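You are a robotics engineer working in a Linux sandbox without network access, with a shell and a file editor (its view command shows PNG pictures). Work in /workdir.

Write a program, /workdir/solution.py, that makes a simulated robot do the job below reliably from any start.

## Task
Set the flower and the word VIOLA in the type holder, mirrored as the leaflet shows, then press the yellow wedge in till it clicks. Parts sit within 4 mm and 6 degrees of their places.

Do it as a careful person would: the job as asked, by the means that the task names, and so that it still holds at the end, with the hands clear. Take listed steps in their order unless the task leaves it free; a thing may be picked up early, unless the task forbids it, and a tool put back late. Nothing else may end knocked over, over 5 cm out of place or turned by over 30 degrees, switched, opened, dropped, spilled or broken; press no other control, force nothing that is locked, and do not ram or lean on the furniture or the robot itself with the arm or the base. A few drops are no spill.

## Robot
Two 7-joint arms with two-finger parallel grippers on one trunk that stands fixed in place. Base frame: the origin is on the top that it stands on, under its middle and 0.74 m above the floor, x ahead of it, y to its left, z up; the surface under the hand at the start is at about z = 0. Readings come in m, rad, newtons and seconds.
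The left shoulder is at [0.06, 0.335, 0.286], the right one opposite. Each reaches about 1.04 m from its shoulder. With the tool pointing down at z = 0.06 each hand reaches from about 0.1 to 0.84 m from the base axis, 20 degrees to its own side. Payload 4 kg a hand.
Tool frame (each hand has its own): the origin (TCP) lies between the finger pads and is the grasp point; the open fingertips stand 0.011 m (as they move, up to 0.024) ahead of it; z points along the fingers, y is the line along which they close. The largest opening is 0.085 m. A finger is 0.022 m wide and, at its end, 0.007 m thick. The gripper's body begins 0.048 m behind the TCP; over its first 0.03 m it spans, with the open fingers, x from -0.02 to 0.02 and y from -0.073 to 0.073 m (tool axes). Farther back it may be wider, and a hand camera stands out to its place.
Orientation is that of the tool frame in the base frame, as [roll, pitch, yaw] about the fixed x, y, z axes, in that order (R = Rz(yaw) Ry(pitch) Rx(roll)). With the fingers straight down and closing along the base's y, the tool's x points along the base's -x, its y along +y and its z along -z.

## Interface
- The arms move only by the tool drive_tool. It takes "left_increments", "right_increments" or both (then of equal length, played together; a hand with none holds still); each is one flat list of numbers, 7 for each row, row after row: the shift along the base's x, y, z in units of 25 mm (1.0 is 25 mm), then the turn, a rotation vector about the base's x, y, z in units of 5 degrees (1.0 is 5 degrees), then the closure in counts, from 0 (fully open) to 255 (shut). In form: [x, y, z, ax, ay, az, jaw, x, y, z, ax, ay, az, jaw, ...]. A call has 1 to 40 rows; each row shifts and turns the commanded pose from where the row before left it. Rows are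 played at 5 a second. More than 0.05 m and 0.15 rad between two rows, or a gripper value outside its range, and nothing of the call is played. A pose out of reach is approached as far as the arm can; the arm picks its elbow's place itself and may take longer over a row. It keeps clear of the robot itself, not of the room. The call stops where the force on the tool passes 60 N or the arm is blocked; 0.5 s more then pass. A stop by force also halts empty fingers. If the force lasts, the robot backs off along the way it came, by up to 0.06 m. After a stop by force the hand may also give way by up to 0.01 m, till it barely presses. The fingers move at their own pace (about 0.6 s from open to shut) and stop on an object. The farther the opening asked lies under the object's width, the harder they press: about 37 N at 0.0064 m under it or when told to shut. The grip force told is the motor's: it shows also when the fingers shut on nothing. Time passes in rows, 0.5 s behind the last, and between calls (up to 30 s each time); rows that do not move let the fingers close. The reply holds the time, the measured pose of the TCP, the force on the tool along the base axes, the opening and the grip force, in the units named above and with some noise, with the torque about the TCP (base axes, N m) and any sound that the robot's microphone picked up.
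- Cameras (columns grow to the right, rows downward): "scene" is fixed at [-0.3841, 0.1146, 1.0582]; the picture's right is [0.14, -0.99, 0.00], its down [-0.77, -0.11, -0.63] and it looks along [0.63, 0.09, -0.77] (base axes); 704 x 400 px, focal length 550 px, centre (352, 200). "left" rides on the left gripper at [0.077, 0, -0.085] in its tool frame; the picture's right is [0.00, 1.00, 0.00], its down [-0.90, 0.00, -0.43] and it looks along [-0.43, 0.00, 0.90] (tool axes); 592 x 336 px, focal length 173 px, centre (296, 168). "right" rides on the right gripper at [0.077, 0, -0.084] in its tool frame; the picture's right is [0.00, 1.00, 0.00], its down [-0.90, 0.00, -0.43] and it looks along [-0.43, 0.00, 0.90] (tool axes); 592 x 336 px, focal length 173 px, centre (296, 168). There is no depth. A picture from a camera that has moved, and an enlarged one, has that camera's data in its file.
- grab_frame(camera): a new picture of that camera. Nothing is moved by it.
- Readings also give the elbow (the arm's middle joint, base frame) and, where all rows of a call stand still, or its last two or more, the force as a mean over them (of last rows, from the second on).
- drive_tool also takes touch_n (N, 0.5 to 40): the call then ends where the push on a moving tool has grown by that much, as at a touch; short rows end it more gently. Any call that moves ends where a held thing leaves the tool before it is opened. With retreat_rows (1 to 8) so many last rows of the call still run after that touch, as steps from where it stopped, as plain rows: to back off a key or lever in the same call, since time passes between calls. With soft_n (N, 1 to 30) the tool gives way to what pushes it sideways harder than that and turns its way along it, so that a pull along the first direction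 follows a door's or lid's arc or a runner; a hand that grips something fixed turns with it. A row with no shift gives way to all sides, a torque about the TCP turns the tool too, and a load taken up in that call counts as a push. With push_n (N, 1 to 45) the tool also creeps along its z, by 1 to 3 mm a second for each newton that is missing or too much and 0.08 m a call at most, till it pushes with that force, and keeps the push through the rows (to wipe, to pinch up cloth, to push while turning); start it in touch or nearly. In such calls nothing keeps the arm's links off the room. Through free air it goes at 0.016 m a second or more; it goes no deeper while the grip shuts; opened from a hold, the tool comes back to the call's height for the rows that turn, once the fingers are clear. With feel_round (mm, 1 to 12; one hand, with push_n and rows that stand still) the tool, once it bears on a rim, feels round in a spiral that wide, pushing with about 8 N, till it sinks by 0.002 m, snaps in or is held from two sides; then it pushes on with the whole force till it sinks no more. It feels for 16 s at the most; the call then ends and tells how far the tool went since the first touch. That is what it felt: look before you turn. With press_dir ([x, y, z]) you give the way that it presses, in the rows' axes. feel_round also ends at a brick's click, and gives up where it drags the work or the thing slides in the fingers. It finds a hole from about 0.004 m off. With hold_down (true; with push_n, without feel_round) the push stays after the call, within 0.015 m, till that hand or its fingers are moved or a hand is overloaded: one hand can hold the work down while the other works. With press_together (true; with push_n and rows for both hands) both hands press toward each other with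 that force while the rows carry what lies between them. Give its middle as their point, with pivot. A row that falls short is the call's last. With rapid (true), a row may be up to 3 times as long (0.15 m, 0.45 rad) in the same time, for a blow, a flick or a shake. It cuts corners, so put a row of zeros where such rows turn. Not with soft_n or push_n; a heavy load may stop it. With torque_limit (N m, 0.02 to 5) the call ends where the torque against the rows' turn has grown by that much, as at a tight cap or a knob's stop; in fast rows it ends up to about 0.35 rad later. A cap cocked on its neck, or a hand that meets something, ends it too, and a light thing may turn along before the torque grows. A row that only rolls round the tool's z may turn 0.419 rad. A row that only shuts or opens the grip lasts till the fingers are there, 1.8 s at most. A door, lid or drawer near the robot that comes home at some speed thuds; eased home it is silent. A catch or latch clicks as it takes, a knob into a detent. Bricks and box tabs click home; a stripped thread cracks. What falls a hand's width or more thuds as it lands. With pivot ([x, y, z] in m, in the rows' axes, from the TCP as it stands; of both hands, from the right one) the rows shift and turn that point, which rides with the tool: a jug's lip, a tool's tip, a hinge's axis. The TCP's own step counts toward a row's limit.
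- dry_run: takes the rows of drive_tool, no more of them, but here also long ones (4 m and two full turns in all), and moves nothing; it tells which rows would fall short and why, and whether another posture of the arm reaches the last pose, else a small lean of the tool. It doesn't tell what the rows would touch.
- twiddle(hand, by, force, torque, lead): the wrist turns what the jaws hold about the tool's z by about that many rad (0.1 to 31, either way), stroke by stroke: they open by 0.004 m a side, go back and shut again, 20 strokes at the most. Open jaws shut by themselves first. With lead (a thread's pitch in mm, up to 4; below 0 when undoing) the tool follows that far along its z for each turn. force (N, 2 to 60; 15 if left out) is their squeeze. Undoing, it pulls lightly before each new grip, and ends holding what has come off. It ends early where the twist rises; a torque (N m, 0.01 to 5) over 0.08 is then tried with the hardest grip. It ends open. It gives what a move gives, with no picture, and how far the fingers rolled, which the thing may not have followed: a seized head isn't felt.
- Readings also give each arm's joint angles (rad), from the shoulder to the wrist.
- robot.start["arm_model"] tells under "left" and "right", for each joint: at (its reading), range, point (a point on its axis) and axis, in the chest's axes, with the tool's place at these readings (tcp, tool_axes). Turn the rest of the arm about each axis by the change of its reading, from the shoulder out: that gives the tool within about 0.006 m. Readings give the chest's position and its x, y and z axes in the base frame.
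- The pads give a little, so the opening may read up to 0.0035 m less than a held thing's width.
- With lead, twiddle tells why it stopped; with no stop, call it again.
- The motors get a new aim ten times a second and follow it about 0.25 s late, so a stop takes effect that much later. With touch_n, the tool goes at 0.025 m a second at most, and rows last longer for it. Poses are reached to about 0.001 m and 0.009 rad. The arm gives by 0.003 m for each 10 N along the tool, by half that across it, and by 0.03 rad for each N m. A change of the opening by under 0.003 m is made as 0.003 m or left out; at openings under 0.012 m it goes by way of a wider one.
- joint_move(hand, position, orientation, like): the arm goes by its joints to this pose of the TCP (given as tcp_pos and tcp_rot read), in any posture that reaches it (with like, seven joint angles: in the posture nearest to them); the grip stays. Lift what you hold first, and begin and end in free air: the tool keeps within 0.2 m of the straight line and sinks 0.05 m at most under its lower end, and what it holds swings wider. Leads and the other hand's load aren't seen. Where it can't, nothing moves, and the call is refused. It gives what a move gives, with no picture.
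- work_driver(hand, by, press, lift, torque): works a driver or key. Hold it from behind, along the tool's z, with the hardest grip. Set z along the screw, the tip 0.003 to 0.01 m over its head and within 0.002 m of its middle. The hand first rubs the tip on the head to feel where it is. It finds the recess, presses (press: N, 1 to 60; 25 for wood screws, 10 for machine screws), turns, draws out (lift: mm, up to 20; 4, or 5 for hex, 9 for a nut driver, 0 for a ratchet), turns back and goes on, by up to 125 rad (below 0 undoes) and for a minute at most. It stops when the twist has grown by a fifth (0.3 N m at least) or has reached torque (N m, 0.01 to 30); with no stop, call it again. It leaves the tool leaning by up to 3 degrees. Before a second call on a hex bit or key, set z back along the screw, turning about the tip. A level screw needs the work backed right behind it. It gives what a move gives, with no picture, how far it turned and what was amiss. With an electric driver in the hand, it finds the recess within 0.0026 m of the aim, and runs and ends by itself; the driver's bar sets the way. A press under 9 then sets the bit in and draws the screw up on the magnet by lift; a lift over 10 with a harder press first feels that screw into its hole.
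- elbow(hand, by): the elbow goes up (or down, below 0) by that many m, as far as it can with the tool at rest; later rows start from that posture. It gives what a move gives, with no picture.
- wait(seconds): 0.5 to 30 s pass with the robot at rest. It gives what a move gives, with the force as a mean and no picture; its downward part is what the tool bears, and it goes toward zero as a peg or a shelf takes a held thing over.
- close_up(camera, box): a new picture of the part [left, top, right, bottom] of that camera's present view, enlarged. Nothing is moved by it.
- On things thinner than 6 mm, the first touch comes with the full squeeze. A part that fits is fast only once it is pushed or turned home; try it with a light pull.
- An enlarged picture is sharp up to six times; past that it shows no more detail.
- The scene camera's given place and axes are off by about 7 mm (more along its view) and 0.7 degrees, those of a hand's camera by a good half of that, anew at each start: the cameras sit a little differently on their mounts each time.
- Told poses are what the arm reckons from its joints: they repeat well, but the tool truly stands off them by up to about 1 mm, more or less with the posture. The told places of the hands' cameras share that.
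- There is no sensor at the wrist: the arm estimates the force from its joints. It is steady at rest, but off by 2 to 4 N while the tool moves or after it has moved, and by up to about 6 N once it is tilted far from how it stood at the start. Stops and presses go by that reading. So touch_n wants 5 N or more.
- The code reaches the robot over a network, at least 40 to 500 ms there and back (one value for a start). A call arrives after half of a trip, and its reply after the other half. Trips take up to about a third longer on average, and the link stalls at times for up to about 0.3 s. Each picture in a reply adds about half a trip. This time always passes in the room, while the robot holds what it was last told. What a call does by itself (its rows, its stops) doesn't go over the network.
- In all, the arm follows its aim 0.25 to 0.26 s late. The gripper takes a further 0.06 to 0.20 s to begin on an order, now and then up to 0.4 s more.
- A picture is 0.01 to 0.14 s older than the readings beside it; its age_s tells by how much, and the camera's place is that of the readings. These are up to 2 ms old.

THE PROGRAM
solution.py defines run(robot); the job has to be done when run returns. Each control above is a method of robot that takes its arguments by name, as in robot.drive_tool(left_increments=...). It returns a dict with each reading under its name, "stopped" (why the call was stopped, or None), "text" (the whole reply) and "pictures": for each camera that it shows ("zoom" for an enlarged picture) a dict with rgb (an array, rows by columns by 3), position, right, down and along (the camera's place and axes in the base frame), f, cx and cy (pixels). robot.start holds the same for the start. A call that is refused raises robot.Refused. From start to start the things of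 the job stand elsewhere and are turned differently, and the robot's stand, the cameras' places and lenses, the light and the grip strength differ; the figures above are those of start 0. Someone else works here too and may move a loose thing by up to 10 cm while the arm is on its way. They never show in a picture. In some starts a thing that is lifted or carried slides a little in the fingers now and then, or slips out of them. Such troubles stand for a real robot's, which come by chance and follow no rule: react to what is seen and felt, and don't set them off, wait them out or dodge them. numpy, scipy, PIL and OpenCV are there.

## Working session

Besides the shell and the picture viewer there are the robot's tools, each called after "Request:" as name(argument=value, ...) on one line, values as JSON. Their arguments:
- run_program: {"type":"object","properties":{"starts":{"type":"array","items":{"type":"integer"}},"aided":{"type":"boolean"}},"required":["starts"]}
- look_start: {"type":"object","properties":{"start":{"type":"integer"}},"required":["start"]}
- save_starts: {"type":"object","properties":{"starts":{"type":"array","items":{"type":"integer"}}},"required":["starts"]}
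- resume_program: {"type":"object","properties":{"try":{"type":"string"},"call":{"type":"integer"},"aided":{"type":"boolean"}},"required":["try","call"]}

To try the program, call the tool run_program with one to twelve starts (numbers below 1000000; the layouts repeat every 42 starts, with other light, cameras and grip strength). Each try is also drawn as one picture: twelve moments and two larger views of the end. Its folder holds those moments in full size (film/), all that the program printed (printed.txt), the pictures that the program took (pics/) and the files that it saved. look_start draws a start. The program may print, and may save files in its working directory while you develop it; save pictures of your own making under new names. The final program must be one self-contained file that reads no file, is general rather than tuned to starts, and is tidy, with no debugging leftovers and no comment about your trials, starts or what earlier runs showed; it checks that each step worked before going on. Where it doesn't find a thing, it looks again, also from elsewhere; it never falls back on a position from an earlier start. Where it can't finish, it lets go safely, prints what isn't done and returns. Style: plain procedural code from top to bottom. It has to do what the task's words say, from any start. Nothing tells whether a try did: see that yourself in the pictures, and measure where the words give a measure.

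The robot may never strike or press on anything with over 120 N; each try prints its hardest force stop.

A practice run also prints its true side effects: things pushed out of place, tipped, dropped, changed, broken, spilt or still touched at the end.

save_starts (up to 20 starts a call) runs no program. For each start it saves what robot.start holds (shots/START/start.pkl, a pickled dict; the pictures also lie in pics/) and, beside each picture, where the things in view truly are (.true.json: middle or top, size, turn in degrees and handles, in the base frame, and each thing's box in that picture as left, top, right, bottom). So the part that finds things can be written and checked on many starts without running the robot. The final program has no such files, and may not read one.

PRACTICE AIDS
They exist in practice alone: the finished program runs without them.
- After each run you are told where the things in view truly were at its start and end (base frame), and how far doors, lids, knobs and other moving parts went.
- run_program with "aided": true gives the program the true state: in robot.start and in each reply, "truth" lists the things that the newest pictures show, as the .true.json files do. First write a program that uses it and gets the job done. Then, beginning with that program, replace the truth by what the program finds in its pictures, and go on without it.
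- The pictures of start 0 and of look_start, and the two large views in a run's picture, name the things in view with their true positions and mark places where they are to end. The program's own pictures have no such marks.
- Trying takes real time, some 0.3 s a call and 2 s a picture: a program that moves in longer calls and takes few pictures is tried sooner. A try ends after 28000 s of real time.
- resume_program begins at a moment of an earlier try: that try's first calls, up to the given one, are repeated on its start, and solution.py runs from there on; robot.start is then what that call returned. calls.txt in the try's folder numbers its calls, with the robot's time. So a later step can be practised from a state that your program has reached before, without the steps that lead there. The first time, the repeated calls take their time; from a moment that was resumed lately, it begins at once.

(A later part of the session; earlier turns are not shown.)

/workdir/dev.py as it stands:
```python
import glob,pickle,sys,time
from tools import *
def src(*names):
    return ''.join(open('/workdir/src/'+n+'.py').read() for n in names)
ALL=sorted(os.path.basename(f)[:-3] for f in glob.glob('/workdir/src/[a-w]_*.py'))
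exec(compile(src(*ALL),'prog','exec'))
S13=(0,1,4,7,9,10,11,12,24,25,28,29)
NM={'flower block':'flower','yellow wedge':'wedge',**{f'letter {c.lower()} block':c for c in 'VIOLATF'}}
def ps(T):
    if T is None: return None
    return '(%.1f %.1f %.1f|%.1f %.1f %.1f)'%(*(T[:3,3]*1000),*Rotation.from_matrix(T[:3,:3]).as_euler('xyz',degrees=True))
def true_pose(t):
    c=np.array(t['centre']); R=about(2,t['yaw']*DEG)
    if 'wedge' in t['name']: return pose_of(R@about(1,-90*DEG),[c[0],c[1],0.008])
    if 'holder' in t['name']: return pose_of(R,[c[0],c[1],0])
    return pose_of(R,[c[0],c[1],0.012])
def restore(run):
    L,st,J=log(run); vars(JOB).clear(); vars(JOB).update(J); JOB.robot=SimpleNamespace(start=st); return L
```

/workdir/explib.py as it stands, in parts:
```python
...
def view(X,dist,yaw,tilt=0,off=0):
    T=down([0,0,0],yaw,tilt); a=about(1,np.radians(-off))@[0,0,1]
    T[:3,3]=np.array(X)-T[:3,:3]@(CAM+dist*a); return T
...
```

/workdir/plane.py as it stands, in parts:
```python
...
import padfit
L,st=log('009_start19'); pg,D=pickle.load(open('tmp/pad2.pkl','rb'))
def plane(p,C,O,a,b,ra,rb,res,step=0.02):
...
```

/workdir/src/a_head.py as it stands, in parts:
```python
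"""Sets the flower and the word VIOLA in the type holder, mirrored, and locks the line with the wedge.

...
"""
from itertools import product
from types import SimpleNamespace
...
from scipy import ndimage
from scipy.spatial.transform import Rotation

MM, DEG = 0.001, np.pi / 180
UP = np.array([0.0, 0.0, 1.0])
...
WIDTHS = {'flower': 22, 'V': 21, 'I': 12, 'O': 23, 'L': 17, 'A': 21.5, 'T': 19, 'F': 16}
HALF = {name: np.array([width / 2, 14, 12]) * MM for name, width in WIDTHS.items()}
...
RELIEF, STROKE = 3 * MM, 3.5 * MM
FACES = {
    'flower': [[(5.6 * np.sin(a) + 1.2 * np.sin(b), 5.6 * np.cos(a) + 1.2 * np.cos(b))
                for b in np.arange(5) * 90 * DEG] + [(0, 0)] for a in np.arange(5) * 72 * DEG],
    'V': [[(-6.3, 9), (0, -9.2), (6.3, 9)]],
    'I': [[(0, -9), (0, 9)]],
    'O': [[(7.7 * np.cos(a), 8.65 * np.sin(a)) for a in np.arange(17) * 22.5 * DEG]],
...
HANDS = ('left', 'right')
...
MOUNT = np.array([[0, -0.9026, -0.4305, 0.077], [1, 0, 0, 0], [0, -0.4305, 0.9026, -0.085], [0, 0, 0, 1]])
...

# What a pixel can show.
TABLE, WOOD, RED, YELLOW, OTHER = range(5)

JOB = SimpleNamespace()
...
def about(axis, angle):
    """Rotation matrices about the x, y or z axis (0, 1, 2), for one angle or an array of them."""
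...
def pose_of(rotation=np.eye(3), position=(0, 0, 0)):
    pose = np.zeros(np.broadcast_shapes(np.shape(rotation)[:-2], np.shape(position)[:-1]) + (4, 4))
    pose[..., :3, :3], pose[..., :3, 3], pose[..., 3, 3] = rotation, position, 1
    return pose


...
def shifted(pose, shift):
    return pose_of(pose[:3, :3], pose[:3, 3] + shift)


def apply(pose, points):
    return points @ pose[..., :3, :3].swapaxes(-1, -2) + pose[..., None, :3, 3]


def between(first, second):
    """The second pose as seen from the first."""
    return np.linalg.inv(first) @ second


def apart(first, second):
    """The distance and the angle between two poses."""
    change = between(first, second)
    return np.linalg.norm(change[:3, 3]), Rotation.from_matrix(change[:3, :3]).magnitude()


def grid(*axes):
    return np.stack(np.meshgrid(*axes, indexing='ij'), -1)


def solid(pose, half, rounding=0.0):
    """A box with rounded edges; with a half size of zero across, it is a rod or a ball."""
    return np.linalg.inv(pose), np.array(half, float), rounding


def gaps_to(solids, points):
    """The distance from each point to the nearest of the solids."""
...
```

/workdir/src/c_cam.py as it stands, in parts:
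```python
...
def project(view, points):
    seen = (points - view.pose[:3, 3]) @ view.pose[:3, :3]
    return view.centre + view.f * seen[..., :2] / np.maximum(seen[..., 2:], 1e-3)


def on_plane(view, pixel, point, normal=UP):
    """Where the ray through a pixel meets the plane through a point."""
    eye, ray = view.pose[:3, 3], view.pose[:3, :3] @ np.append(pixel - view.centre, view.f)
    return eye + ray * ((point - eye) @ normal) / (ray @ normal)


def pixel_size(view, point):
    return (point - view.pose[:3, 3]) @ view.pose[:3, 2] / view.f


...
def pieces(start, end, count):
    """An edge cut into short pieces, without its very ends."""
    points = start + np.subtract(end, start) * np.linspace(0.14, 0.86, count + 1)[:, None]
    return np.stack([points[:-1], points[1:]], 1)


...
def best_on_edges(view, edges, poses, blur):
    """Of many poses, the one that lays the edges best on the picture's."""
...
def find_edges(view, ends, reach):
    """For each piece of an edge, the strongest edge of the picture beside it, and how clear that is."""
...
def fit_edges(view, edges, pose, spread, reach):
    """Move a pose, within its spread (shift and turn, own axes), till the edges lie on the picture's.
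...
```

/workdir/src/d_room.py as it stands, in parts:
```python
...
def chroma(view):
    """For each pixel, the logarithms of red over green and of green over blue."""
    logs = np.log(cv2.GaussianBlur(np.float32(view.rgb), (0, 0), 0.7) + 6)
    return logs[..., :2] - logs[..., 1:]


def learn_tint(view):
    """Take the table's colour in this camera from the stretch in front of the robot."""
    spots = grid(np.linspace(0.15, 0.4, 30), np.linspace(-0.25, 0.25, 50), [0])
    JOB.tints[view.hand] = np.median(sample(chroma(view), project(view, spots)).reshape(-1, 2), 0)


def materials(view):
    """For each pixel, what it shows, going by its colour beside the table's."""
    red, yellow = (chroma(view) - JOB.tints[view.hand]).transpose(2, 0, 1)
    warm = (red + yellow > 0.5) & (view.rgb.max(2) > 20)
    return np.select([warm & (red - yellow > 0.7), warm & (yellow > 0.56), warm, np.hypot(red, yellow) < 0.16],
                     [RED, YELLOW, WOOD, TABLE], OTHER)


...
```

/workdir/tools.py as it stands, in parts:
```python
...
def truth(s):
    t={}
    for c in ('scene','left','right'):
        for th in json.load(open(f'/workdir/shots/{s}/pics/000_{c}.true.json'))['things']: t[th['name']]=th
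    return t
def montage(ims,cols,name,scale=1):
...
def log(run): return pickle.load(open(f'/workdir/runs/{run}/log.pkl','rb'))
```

View /workdir/m.png

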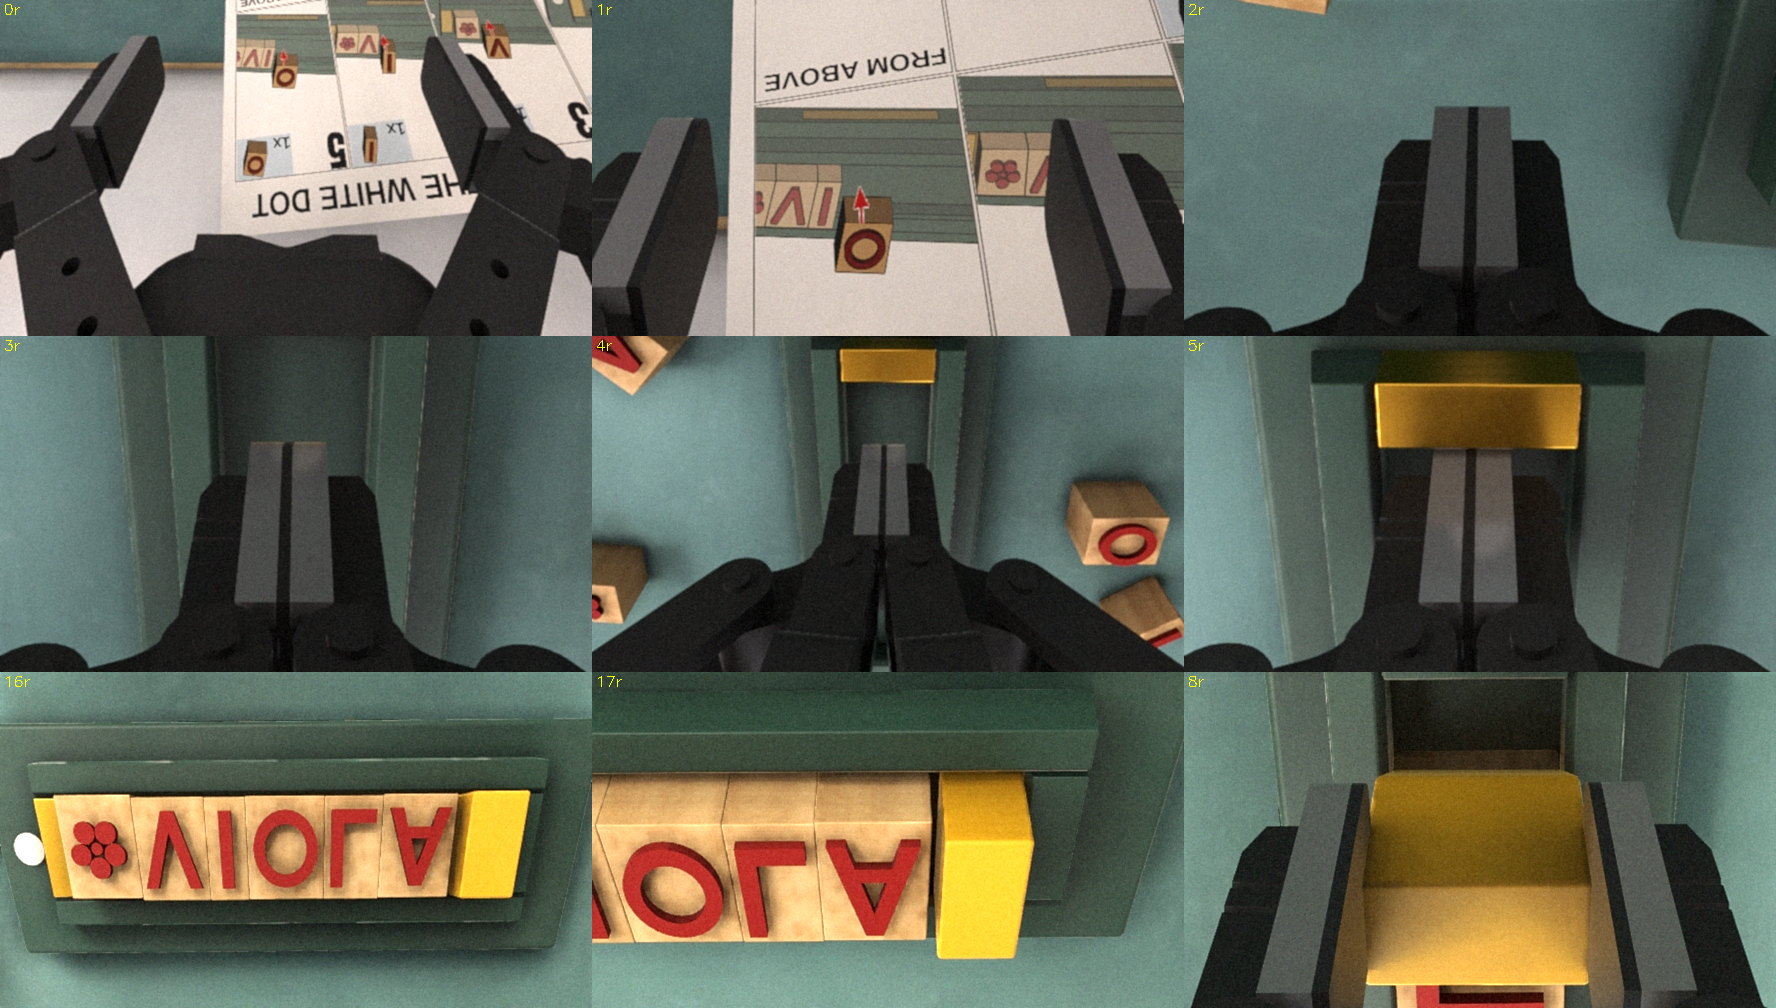

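```bash
cd /workdir && cat > src/e_parts.py <<'EOF'
# ---------------------------------------------------------------- recognising the parts

@lru_cache(maxsize=None)
def model_of(name):
    """A part's corners, faces and edges, and the outlines of its raised face."""
    x, y, z = HALF[name]
    rings = [(5 * MM, 12.4 * MM, -z), (x, y, -8 * MM), (x, y, z)] if name == 'wedge' else [(x, y, -z), (x, y, z)]
    rings = np.array(rings)[:, None] * [(1, 1, 1), (-1, 1, 1), (-1, -1, 1), (1, -1, 1)]
    ends = [(ring[i - 1], ring[i]) for ring in rings for i in range(4)] + list(zip(*(
        some.reshape(-1, 3) for some in (rings[:-1], rings[1:]))))
    face = np.zeros((300, 300), np.uint8)
    for stroke in FACES[name]:
        cv2.polylines(face, [np.int32(np.array(stroke) * 10 + 150)], False, 1, round(STROKE / MM * 10))
    outlines = [(cv2.approxPolyDP(outline, 2, True)[:, 0] - 150) * 0.1 * MM
                for outline in cv2.findContours(face, cv2.RETR_LIST, cv2.CHAIN_APPROX_NONE)[0]]
    relief = [[np.column_stack([outline, np.full(len(outline), z + height)]) for outline in outlines]
              for height in (RELIEF / 3, RELIEF)]
    corners = rings.reshape(-1, 3)
    return SimpleNamespace(corners=corners, faces=ConvexHull(corners).equations, relief=relief,
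                           points=np.vstack([corners, *relief[1]]),
                           edges=np.concatenate([pieces(a, b, int(np.linalg.norm(b - a) / (7 * MM)) + 1) for a, b in ends]))


def height_of(name, rotation):
    """How far a part's middle lies above its lowest point."""
    return -(model_of(name).points @ rotation[2]).min()


def part_solid(name, pose):
    relief = 0 if name == 'wedge' else RELIEF / 2
    return solid(pose @ pose_of(position=relief * UP), HALF[name] + relief * UP)


def sketch(canvas, view, name, pose):
    """Draw the materials that a part would show."""
    def pixels(points):
        return np.int32((project(view, apply(pose, points)) - 0.5) * 16)

    model = model_of(name)
    body = [([cv2.convexHull(pixels(model.corners))], YELLOW if name == 'wedge' else WOOD)]
    relief = [([pixels(outline) for outline in layer], RED) for layer in model.relief if layer]
    face_in_view = between(pose, view.pose)[2, 3] > HALF[name][2]
    for outlines, material in body + relief if face_in_view else relief + body:
        cv2.fillPoly(canvas, outlines, material, shift=4)
    return canvas


def matches(view, point, guesses, reach, grain, others=()):
    """Shift each guess (name, pose) across the line of sight till its colours suit the picture best.

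    Gives (score, name, pose), the best first. What the other parts explain is no gain to a guess.
    """
    eye, margin = view.pose[:3, 3], int(reach / grain)
    rotation = Rotation.align_vectors([point - eye], [view.pose[:3, 2]])[0].as_matrix() @ view.pose[:3, :3]
    size = 2 * (int(0.028 / grain) + margin)
    patch = SimpleNamespace(pose=pose_of(rotation, eye), f=np.linalg.norm(point - eye) / grain, centre=np.full(2, size / 2))
    steps = (np.arange(size) + 0.5 - size / 2) * grain
    pixels = project(view, point + grid(steps, steps)[..., ::-1] @ rotation[:, :2].T) - 0.5
    seen = ndimage.map_coordinates(materials(view), [pixels[..., 1], pixels[..., 0]], order=0, cval=OTHER)
    behind = np.zeros((size, size), np.uint8)
    for name, pose in others:
        sketch(behind, patch, name, pose)
    gains = np.float32(LIKENESS[1:, seen] - LIKENESS[behind, seen]).transpose(1, 2, 0) * grain ** 2
    found = []
    for name, pose in guesses:
        drawn = sketch(np.zeros_like(behind), patch, name, pose)[margin:size - margin, margin:size - margin]
        scores = cv2.matchTemplate(gains, np.eye(4, 3, -1, np.float32)[drawn], cv2.TM_CCORR)
        _, score, _, place = cv2.minMaxLoc(scores)
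        found.append((score, name, shifted(pose, rotation[:, :2] @ (np.array(place) - margin) * grain)))
    return sorted(found, key=lambda match: -match[0])


def agreement(view, name, pose):
    """The share of a part's body, and of its raised face, that shows the right colour; the lesser of the two."""
    drawn, seen = sketch(np.zeros(view.rgb.shape[:2], np.uint8), view, name, pose), materials(view)
    return min(np.mean(seen[drawn == material] == material) for material in (WOOD, RED, YELLOW)
               if (drawn == material).sum() > 0.05 * np.count_nonzero(drawn)) if drawn.any() else 0


def in_sight(view, points, solids):
    """Which of the points none of the solids hides."""
    rays = view.pose[:3, 3] - points
    rays /= np.linalg.norm(rays, axis=1, keepdims=True)
    return gaps_to(solids, points[:, None] + rays[:, None] * np.arange(1, 110, 2)[:, None] * MM).min(1) > 0


def fit_part(view, name, pose, spread, solids):
    """Lay those of a part's edges that the camera can see on the picture's."""
    model = model_of(name)
    middles = model.edges.mean(1)
    nudged = middles + 1e-3 * (between(pose, view.pose)[:3, 3] - middles)
    outside = (nudged @ model.faces[:, :3].T + model.faces[:, 3]).max(1) > 0.01 * MM
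    edges = model.edges[outside & in_sight(view, apply(pose, middles), solids)]
    if len(edges) < 4:
        return pose, 0
    return fit_edges(view, edges, pose, spread, 1.5 * MM / pixel_size(view, pose[:3, 3]))


def recognise(view, point, kinds, support=0.0, others=()):
    """Which of the kinds (name, resting turn) lies near the point, and how: the name, the pose and how well it fits."""
    def resting(name, rotation, through):
        return pose_of(rotation, on_plane(view, project(view, through), (support + height_of(name, rotation)) * UP))

    guesses = [(name, resting(name, rotation, point)) for name, rest in kinds
               for rotation in about(2, np.arange(0, 360, 10) * DEG) @ rest]
    best = []
    for _, name, pose in matches(view, point, guesses, 0.01, 0.7 * MM, others):
        if len(best) < 5 and all(name != old or apart(pose, where)[1] > 25 * DEG for old, where in best):
            best.append((name, resting(name, pose[:3, :3], pose[:3, 3])))
    fitted, solids = [], [part_solid(*other) for other in others]
    for name, pose in best:
        upward = np.abs(pose[2, :3])
        pose, share = fit_part(view, name, pose, np.r_[3 * MM * (1 - upward), 0.1 * upward], solids)
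        score = matches(view, best[0][1][:3, 3], [(name, pose)], 0, 0.25 * MM, others)[0][0]
        fitted.append((score * (1 + 0.1 * share), name, pose, share, score))
    fitted.sort(key=lambda fit: -fit[0])
    JOB.fitted = fitted
    _, name, pose = fitted[0][:3]
    return name, pose, agreement(view, name, pose)
EOF
python3 - <<'EOF'
p='/workdir/src/a_head.py'; s=open(p).read()
s=s.replace("from itertools import product","from functools import lru_cache\nfrom itertools import product").replace("from scipy.spatial.transform","from scipy.spatial import ConvexHull\nfrom scipy.spatial.transform")
s=s.replace("""# What a pixel can show.
TABLE, WOOD, RED, YELLOW, OTHER = range(5)
""","""# What a pixel can show, and how well that (columns) suits what should be there (rows).
TABLE, WOOD, RED, YELLOW, OTHER = range(5)
LIKENESS = np.array([[1, 0, -1, 0, 0.5], [0, 1, -0.5, 0, 0.5], [0, 0, 2, 0, 0.5], [0, 0.5, -1, 1, 0.5]])
""")
open(p,'w').write(s)
p='/workdir/src/d_room.py'; s=open(p).read()
s=s.replace('''    red, yellow = (chroma(view) - JOB.tints[view.hand]).transpose(2, 0, 1)
    warm = (red + yellow > 0.5) & (view.rgb.max(2) > 20)
    return np.select([warm & (red - yellow > 0.7), warm & (yellow > 0.56), warm, np.hypot(red, yellow) < 0.16],
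                     [RED, YELLOW, WOOD, TABLE], OTHER)
''','''    if not hasattr(view, 'materials'):
        red, yellow = (chroma(view) - JOB.tints[view.hand]).transpose(2, 0, 1)
        warm = (red + yellow > 0.5) & (view.rgb.max(2) > 20)
        view.materials = np.select([warm & (red - yellow > 0.7), warm & (yellow > 0.56), warm, np.hypot(red, yellow) < 0.16],
                                   [RED, YELLOW, WOOD, TABLE], OTHER)
    return view.materials
''')
open(p,'w').write(s)
EOF
cat > t3.py <<'EOF'
from dev import *
PAL=np.array([[0,90,90],[220,170,110],[255,0,0],[255,255,0],[60,60,60]],np.uint8)
def overlay(v,name,pose,half=50,z=3):
    c=project(v,pose[:3,3]).astype(int); im=cv2.resize(np.clip(v.rgb*1.3,0,255).astype(np.uint8),None,fx=z,fy=z,interpolation=cv2.INTER_CUBIC)
    m=model_of(name)
    for e in project(v,apply(pose,m.edges.reshape(-1,3))).reshape(-1,2,2): cv2.line(im,*[tuple(np.int32((p*z-0.5)*16)) for p in e],(0,0,255),1,shift=4)
    for o in m.relief[1]: cv2.polylines(im,[np.int32((project(v,apply(pose,o))*z-0.5)*16)],True,(0,255,255),1,shift=4)
    im=cv2.copyMakeBorder(im,*[half*z]*4,0); return im[c[1]*z:(c[1]+2*half)*z,c[0]*z:(c[0]+2*half)*z]
if __name__=='__main__':
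  ims=[]; rng=np.random.default_rng(0); E=[]
  kinds=[(n,np.eye(3)) for n in WIDTHS]+[('wedge',about(1,-90*DEG))]
  for s in S13:
    L=restore(f'013_start{s}'); JOB.tints={}
    V=[v for v in L if v.f<200]; learn_tint(V[1]); learn_tint(V[3]); T=truth(s); out=[]
    for v in L:
        if getattr(v,'what','') in NM:
            tp=true_pose(T[v.what]); t=time.time()
            name,pose,q=recognise(v,tp[:3,3]+np.r_[rng.normal(0,.003,2),0],kinds); t=time.time()-t
            d=(pose-tp)[:3,3]*1000; a=apart(pose,tp)[1]/DEG
            if name in 'IO': a=min(a,180-a)
            F=JOB.fitted; nxt=[f for f in F[1:] if not(f[1]==name and (name in 'IO' or apart(f[2],pose)[1]<0.3))]
            mg=1-nxt[0][0]/F[0][0] if nxt else 1
            E.append((name,*d[:2],a,q,F[0][3],mg,t))
            if name!=NM[v.what] or a>3 or np.hypot(*d[:2])>6: print(s,v.what,name,d.round(1),round(a,1),round(q,2),[(f[1],round(f[4]*1e6),round(f[3],2)) for f in F])
            if s in (0,4,9,11): ims.append(overlay(v,name,pose,42,2))
  for n in HALF:
    A=np.array([e[1:] for e in E if e[0]==n]); print(n,'dxy rms',np.sqrt((A[:,:2]**2).mean(0)).round(1),'ang max',A[:,2].max().round(1),'q',A[:,3].min().round(2),A[:,3].mean().round(2),'share',A[:,4].min().round(2),'margin',A[:,5].min().round(3),A[:,5].mean().round(3),'t',A[:,6].mean().round(2))
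  montage(ims,9,'m.png')
EOF
python3 t3.py
```

```text
flower dxy rms [3. 1.] ang max 1.9 q 0.72 0.82 share 0.77 margin 0.045 0.077 t 0.73
V dxy rms [3.  1.2] ang max 2.4 q 0.66 0.74 share 0.74 margin 0.018 0.029 t 0.71
I dxy rms [3.2 1.4] ang max 0.8 q 0.53 0.75 share 0.79 margin 0.2 0.341 t 0.75
O dxy rms [2.9 1.1] ang max 1.7 q 0.69 0.78 share 0.72 margin 1.0 1.0 t 0.72
L dxy rms [2.8 0.8] ang max 2.1 q 0.65 0.78 share 0.67 margin 0.147 0.201 t 0.72
A dxy rms [3.1 1.2] ang max 2.4 q 0.73 0.79 share 0.72 margin 0.008 0.028 t 0.72
T dxy rms [3. 1.] ang max 1.6 q 0.66 0.75 share 0.81 margin 0.124 0.147 t 0.72
F dxy rms [2.5 1.3] ang max 1.8 q 0.74 0.79 share 0.72 margin 0.137 0.19 t 0.75
wedge dxy rms [3.1 1.3] ang max 0.7 q 0.85 0.9 share 0.7 margin 0.022 0.037 t 0.74
```

View /workdir/m.png

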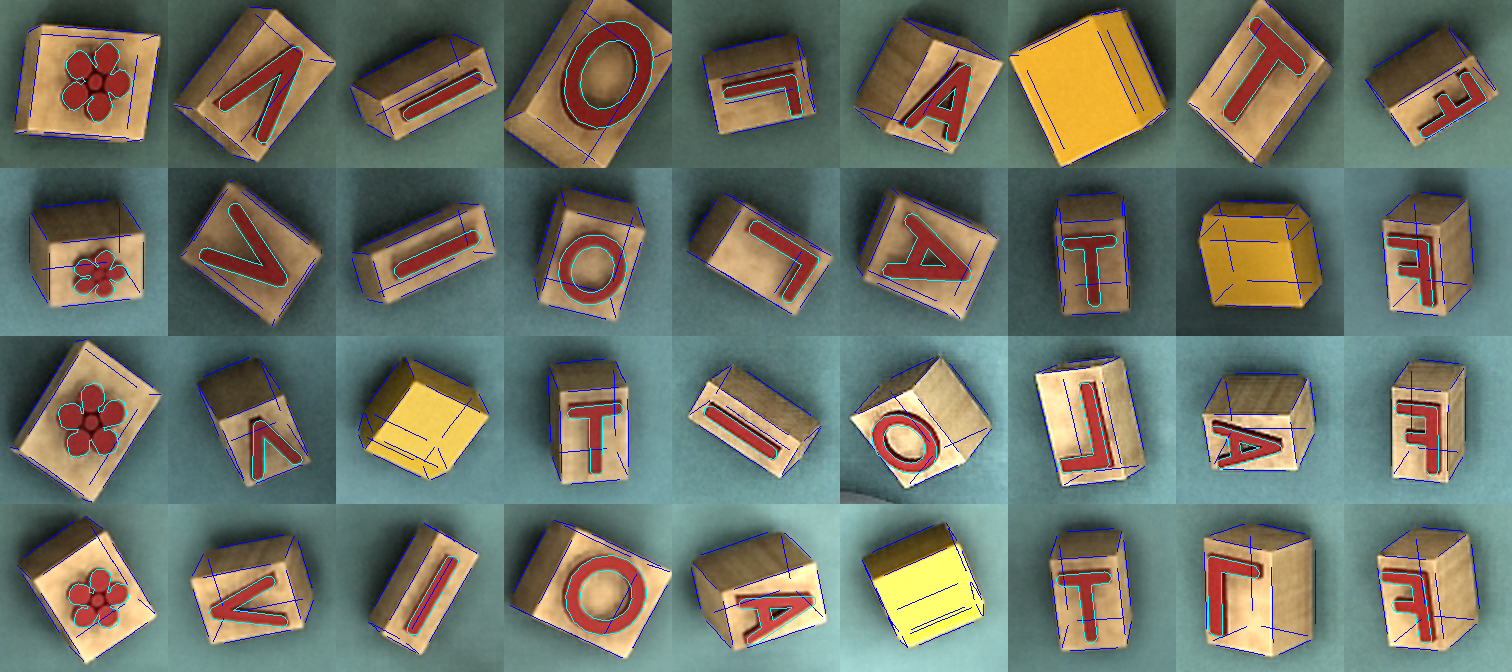

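```bash
cd /workdir && cat > t4.py <<'EOF'
from t3 import *
for s in S13:
    L=restore(f'013_start{s}'); JOB.tints={}
    V=[v for v in L if v.f<200]; learn_tint(V[1]); learn_tint(V[3]); T=truth(s)
    for h in HANDS:
        A=[];b=[];D=[]
        for v in L:
            if getattr(v,'what','') in NM and v.hand==h:
                n=NM[v.what]; tp=true_pose(T[v.what]); name,pose,q=recognise(v,tp[:3,3],[(n,about(1,-90*DEG) if n=='wedge' else np.eye(3))])
                D.append((pose-tp)[:2,3]*1000)
        if D: print(s,h[0],len(D),np.mean(D,0).round(1),np.std(D,0).round(1),ps(between(MOUNT,JOB.mounts[h])),round(JOB.robot.start['pictures'][h]['f'],1))
EOF
python3 t4.py
```

```text
0 l 9 [ 3.3 -0.5] [0.7 0.4] (-3.4 -1.6 -1.8|0.1 -0.2 -0.2) 172.6
1 l 9 [ 3.1 -0.4] [0.6 0.4] (2.2 -1.5 -3.1|0.1 -0.1 -0.1) 172.6
4 l 7 [3.9 0.9] [0.4 0.5] (4.2 2.2 2.5|0.4 -0.1 -0.1) 172.6
4 r 2 [-1.1  1.2] [0.1 0.1] (-1.4 -5.1 0.4|-0.0 0.0 -0.2) 172.6
7 l 9 [2.5 0.6] [0.3 0.6] (0.2 -1.8 -4.2|-0.0 0.2 -0.0) 172.6
9 l 4 [-2.9 -2.2] [0.5 0.9] (-8.5 -2.1 8.8|0.2 0.0 0.1) 172.6
9 r 5 [1.9 0.6] [0.4 0.2] (3.8 -2.5 -1.6|-0.1 -0.2 0.0) 172.6
10 l 6 [1.8 0.7] [0.3 0.3] (-2.5 -0.0 2.8|-0.0 0.1 -0.6) 172.6
10 r 3 [-3.  -2.9] [0.2 0.1] (-2.9 -0.3 2.6|-0.1 -0.2 0.0) 172.6
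11 l 7 [4.5 0.9] [0.6 0.5] (-4.3 -1.3 -2.5|0.1 0.3 -0.2) 172.6
11 r 2 [-0.7  0.4] [0.2 0. ] (2.7 -2.3 0.5|-0.3 -0.0 0.1) 172.6
12 l 5 [ 5.  -0.7] [0.7 0.4] (2.0 -5.4 -4.3|0.3 -0.3 -0.3) 172.6
12 r 4 [-0.4  0.7] [0.2 0.2] (2.5 -0.7 9.3|-0.2 0.2 0.2) 172.6
24 l 9 [ 0.3 -0.9] [0.5 0.4] (-2.9 -0.5 -1.0|0.6 -0.0 -0.3) 172.6
25 l 3 [3.7 0.4] [0.1 0.1] (2.3 4.6 4.6|0.3 0.0 0.1) 172.6
25 r 6 [ 1.3 -0.9] [0.3 0.3] (1.3 -5.2 -9.5|0.1 -0.1 0.3) 172.6
28 l 6 [3.6 0.8] [0.7 0.3] (-2.8 -2.6 9.9|-0.2 0.0 -0.1) 172.6
28 r 2 [-1.8  2. ] [0.1 0.4] (1.4 -4.4 7.5|-0.2 -0.3 0.1) 172.6
29 l 8 [2.5 1.7] [0.4 0.4] (2.2 -2.8 6.3|-0.2 -0.2 0.0) 172.6
29 r 1 [ 2.9 -0.8] [0. 0.] (5.0 -4.9 11.3|-0.4 -0.1 -0.2) 172.6
```

```bash
cd /workdir && cat > t5.py <<'EOF'
from dev import *
# free-dimension fit of the holder's edges over the lookout and close pictures
def edges_of(d):
    E={}
    def both(n,a,b,c): E[n]=np.concatenate([pieces(np.array(a)*[1,s,1],np.array(b)*[1,s,1],c) for s in (1,-1)])
    def across(n,x,y,z,c): E[n]=pieces(np.array([x,-y,z]),np.array([x,y,z]),c)
    both('wall_out',(-95,d['wo'],27),(95,d['wo'],27),12)
    both('wall_in',(-80,d['wi'],27),(80,d['wi'],27),10)
    both('brass_side',(d['b0'],d['bs'],27),(d['b1'],d['bs'],27),2)
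    across('brass_in',d['b0'],17,27,4); across('brass_out',d['b1'],17,27,4)
    across('end_in',d['e0'],17,27,3); across('end_out',-d['b1'],26,27,4)
    both('plate',(-120,d['py'],d['pz']),(120,d['py'],d['pz']),12)
    across('plate_dot',d['px'],40,d['pz'],5); across('plate_end',-d['px'],40,d['pz'],5)
    return {k:v*MM for k,v in E.items()}
D=dict(wo=23.7,wi=16.2,b0=68,b1=79.3,bs=14.6,e0=-68.9,py=35,px=100,pz=15)
VS=[]
for s in S13:
    L=restore(f'013_start{s}'); T=truth(s)
    VS+=[(v,true_pose(T['type holder'])) for v in L if getattr(v,'what','')=='type holder']
def old(p):
    return SimpleNamespace(rgb=p['rgb'],f=p['f'],centre=np.array([p['cx'],p['cy']]),pose=pose_of(np.column_stack([p['right'],p['down'],p['along']]),p['position']))
L=log('009_start19'); L=L[0] if isinstance(L,tuple) else L
VS.append((old(L[20]),true_pose(truth(19)['type holder'])))
L=log('010_start19'); L=L[0] if isinstance(L,tuple) else L
VS.append((old(L[38]),true_pose(truth(19)['type holder'])))
VS.append((old(log('012_start31')[0][16]),true_pose(truth(31)['type holder'])))
ims=[]
for v,tp in VS:
    E=edges_of(D); A=np.concatenate(list(E.values()))
    st=np.arange(-10,10.1,1)*MM
    P=tp@pose_of(about(2,np.arange(-2,3)*DEG)[:,None],grid(st,st,[0]).reshape(-1,3)).reshape(-1,4,4)
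    p=best_on_edges(v,A,P,1.5)
    p,sh=fit_edges(v,A,p,np.array([3,3,4,8,8,30])*MM,3)
    o=''
    for k,e in E.items():
        ends=project(v,apply(p,e)); f,n,c,i=find_edges(v,ends,3); m=((f-ends.mean(1))*n).sum(1)*pixel_size(v,p[:3,3])*1000
        h=len(e)//2
        g=lambda m,c:'%4.1f/%d'%(np.median(m[c>0]) if (c>0).any() else 0,min(9,c.mean()*10))
        o+=' '+(g(m[:h],c[:h])+','+g(m[h:],c[h:]) if k in('wall_out','wall_in','plate','brass_side') else g(m,c))+'|'
    print('%.2f'%sh,o,between(p,v.pose)[:3,3].round(2))
    z=2; im=cv2.resize(np.clip(v.rgb*1.8,0,255).astype(np.uint8),None,fx=z,fy=z,interpolation=cv2.INTER_CUBIC)
    for e in project(v,apply(p,A)): cv2.circle(im,tuple(np.int32((e.mean(0)*z-0.5)*16)),20,(255,0,255),-1,shift=4)
    ims.append(im)
print(list(E))
montage([ims[i] for i in (6,12,13,14)],2,'m.png',0.8)
EOF
python3 t5.py
```

```text
0.60   0.2/9, 1.2/9|  1.1/1,-0.1/8| -0.2/9,-0.3/9| -1.3/9|  0.1/9|  0.9/9|  0.3/9| -0.9/9,-0.8/9| -0.1/9| -0.2/9| [-0.13  0.    0.58]
0.78   0.1/9,-0.2/9|  0.4/9,-0.7/9| -0.0/9, 0.0/9|  0.2/9| -0.2/9| -0.3/9| -0.3/9| -1.0/0, 0.6/7|  1.4/9|  0.2/9| [0.2  0.1  0.58]
0.82  -0.0/9, 0.2/9|  0.9/9,-0.1/9| -0.1/9, 0.2/9|  0.0/0| -0.1/9| -0.3/9| -1.2/9|  0.0/9,-0.4/8| -0.3/4|  0.1/9| [-0.23  0.18  0.58]
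0.70   0.4/9, 0.2/9|  1.4/9,-0.1/9|  0.0/0, 1.4/9|  0.4/9| -0.0/9| -0.1/9| -0.2/9| -0.1/9,-0.2/9| -1.8/9| -0.1/6| [ 0.03 -0.18  0.58]
0.85   0.1/9,-0.1/9|  1.0/9,-0.2/9|  0.2/9,-0.1/9|  0.6/9|  0.1/9|  0.0/0| -0.3/9| -0.1/9, 0.6/9| -0.6/9|  0.1/9| [0.36 0.14 0.58]
0.93  -0.0/9,-0.3/9|  0.2/9,-0.4/9|  0.0/9, 0.1/9|  0.1/9|  0.2/9| -0.2/9| -0.3/6|  0.0/9, 0.5/9| -1.2/9|  0.4/2| [0.26 0.24 0.58]
0.76   0.0/9,-0.2/9|  0.9/9,-0.0/9|  0.2/9, 0.1/9|  0.6/9| -0.0/9| -0.6/9| -1.3/9| -0.2/9, 1.2/8| -0.1/8|  0.1/9| [-0.15  0.21  0.58]
0.85   0.0/9,-0.0/9|  0.7/9,-0.3/9| -0.0/9, 0.2/9|  0.0/0| -0.0/9| -0.2/9| -1.5/9| -0.1/9, 0.9/7| -0.3/6|  0.2/9| [-0.19  0.18  0.58]
0.64   0.1/9, 0.9/9|  1.7/9, 0.1/9| -0.2/9, 0.3/9| -1.6/9|  0.0/9| -0.1/9| -1.7/9| -1.0/9,-0.4/9| -0.4/4|  0.0/9| [-0.09  0.05  0.58]
0.87   0.3/9,-0.0/9|  0.3/9,-0.5/9|  0.0/9,-0.1/9| -0.9/9|  0.8/9|  1.0/9| -0.4/9| -0.6/9, 0.3/9| -0.2/9|  1.0/9| [-0.17 -0.34  0.58]
0.77   0.0/0,-0.0/9|  0.1/9, 1.8/9| -1.4/9, 0.0/0|  1.0/9|  0.0/9| -0.5/8| -1.0/9|  0.4/9, 0.0/9| -1.4/7|  0.1/9| [-0.2   0.15  0.58]
0.76   0.3/9, 0.0/9|  0.9/9,-0.4/9|  0.2/9, 0.1/9|  0.4/9| -0.2/9| -0.5/9| -0.4/9| -0.4/9,-1.0/9|  1.4/6|  0.3/9| [ 0.17 -0.11  0.57]
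0.00   0.0/0, 0.0/0|  0.0/0, 0.0/0|  0.0/0, 0.0/0|  0.0/0|  0.0/0|  0.0/0|  0.0/0|  0.0/0, 0.0/0|  0.0/0|  0.0/0| [ 0.32 -0.12  0.3 ]
0.59  -0.1/9,-0.1/9|  1.1/5,-0.8/2|  0.2/9,-0.5/9|  0.0/0| -0.1/4| -0.1/9| -0.1/9|  0.9/8, 0.2/9|  0.7/1|  0.3/4| [-0.  -0.   0.2]
0.59  -0.1/9, 0.9/7|  0.6/9,-0.1/6| -0.2/9, 0.3/9|  0.0/7| -0.3/9|  0.0/0|  0.0/8| -0.5/9, 0.1/9|  0.0/0|  0.6/5| [0.  0.  0.2]
['wall_out', 'wall_in', 'brass_side', 'brass_in', 'brass_out', 'end_in', 'end_out', 'plate', 'plate_dot', 'plate_end']
```

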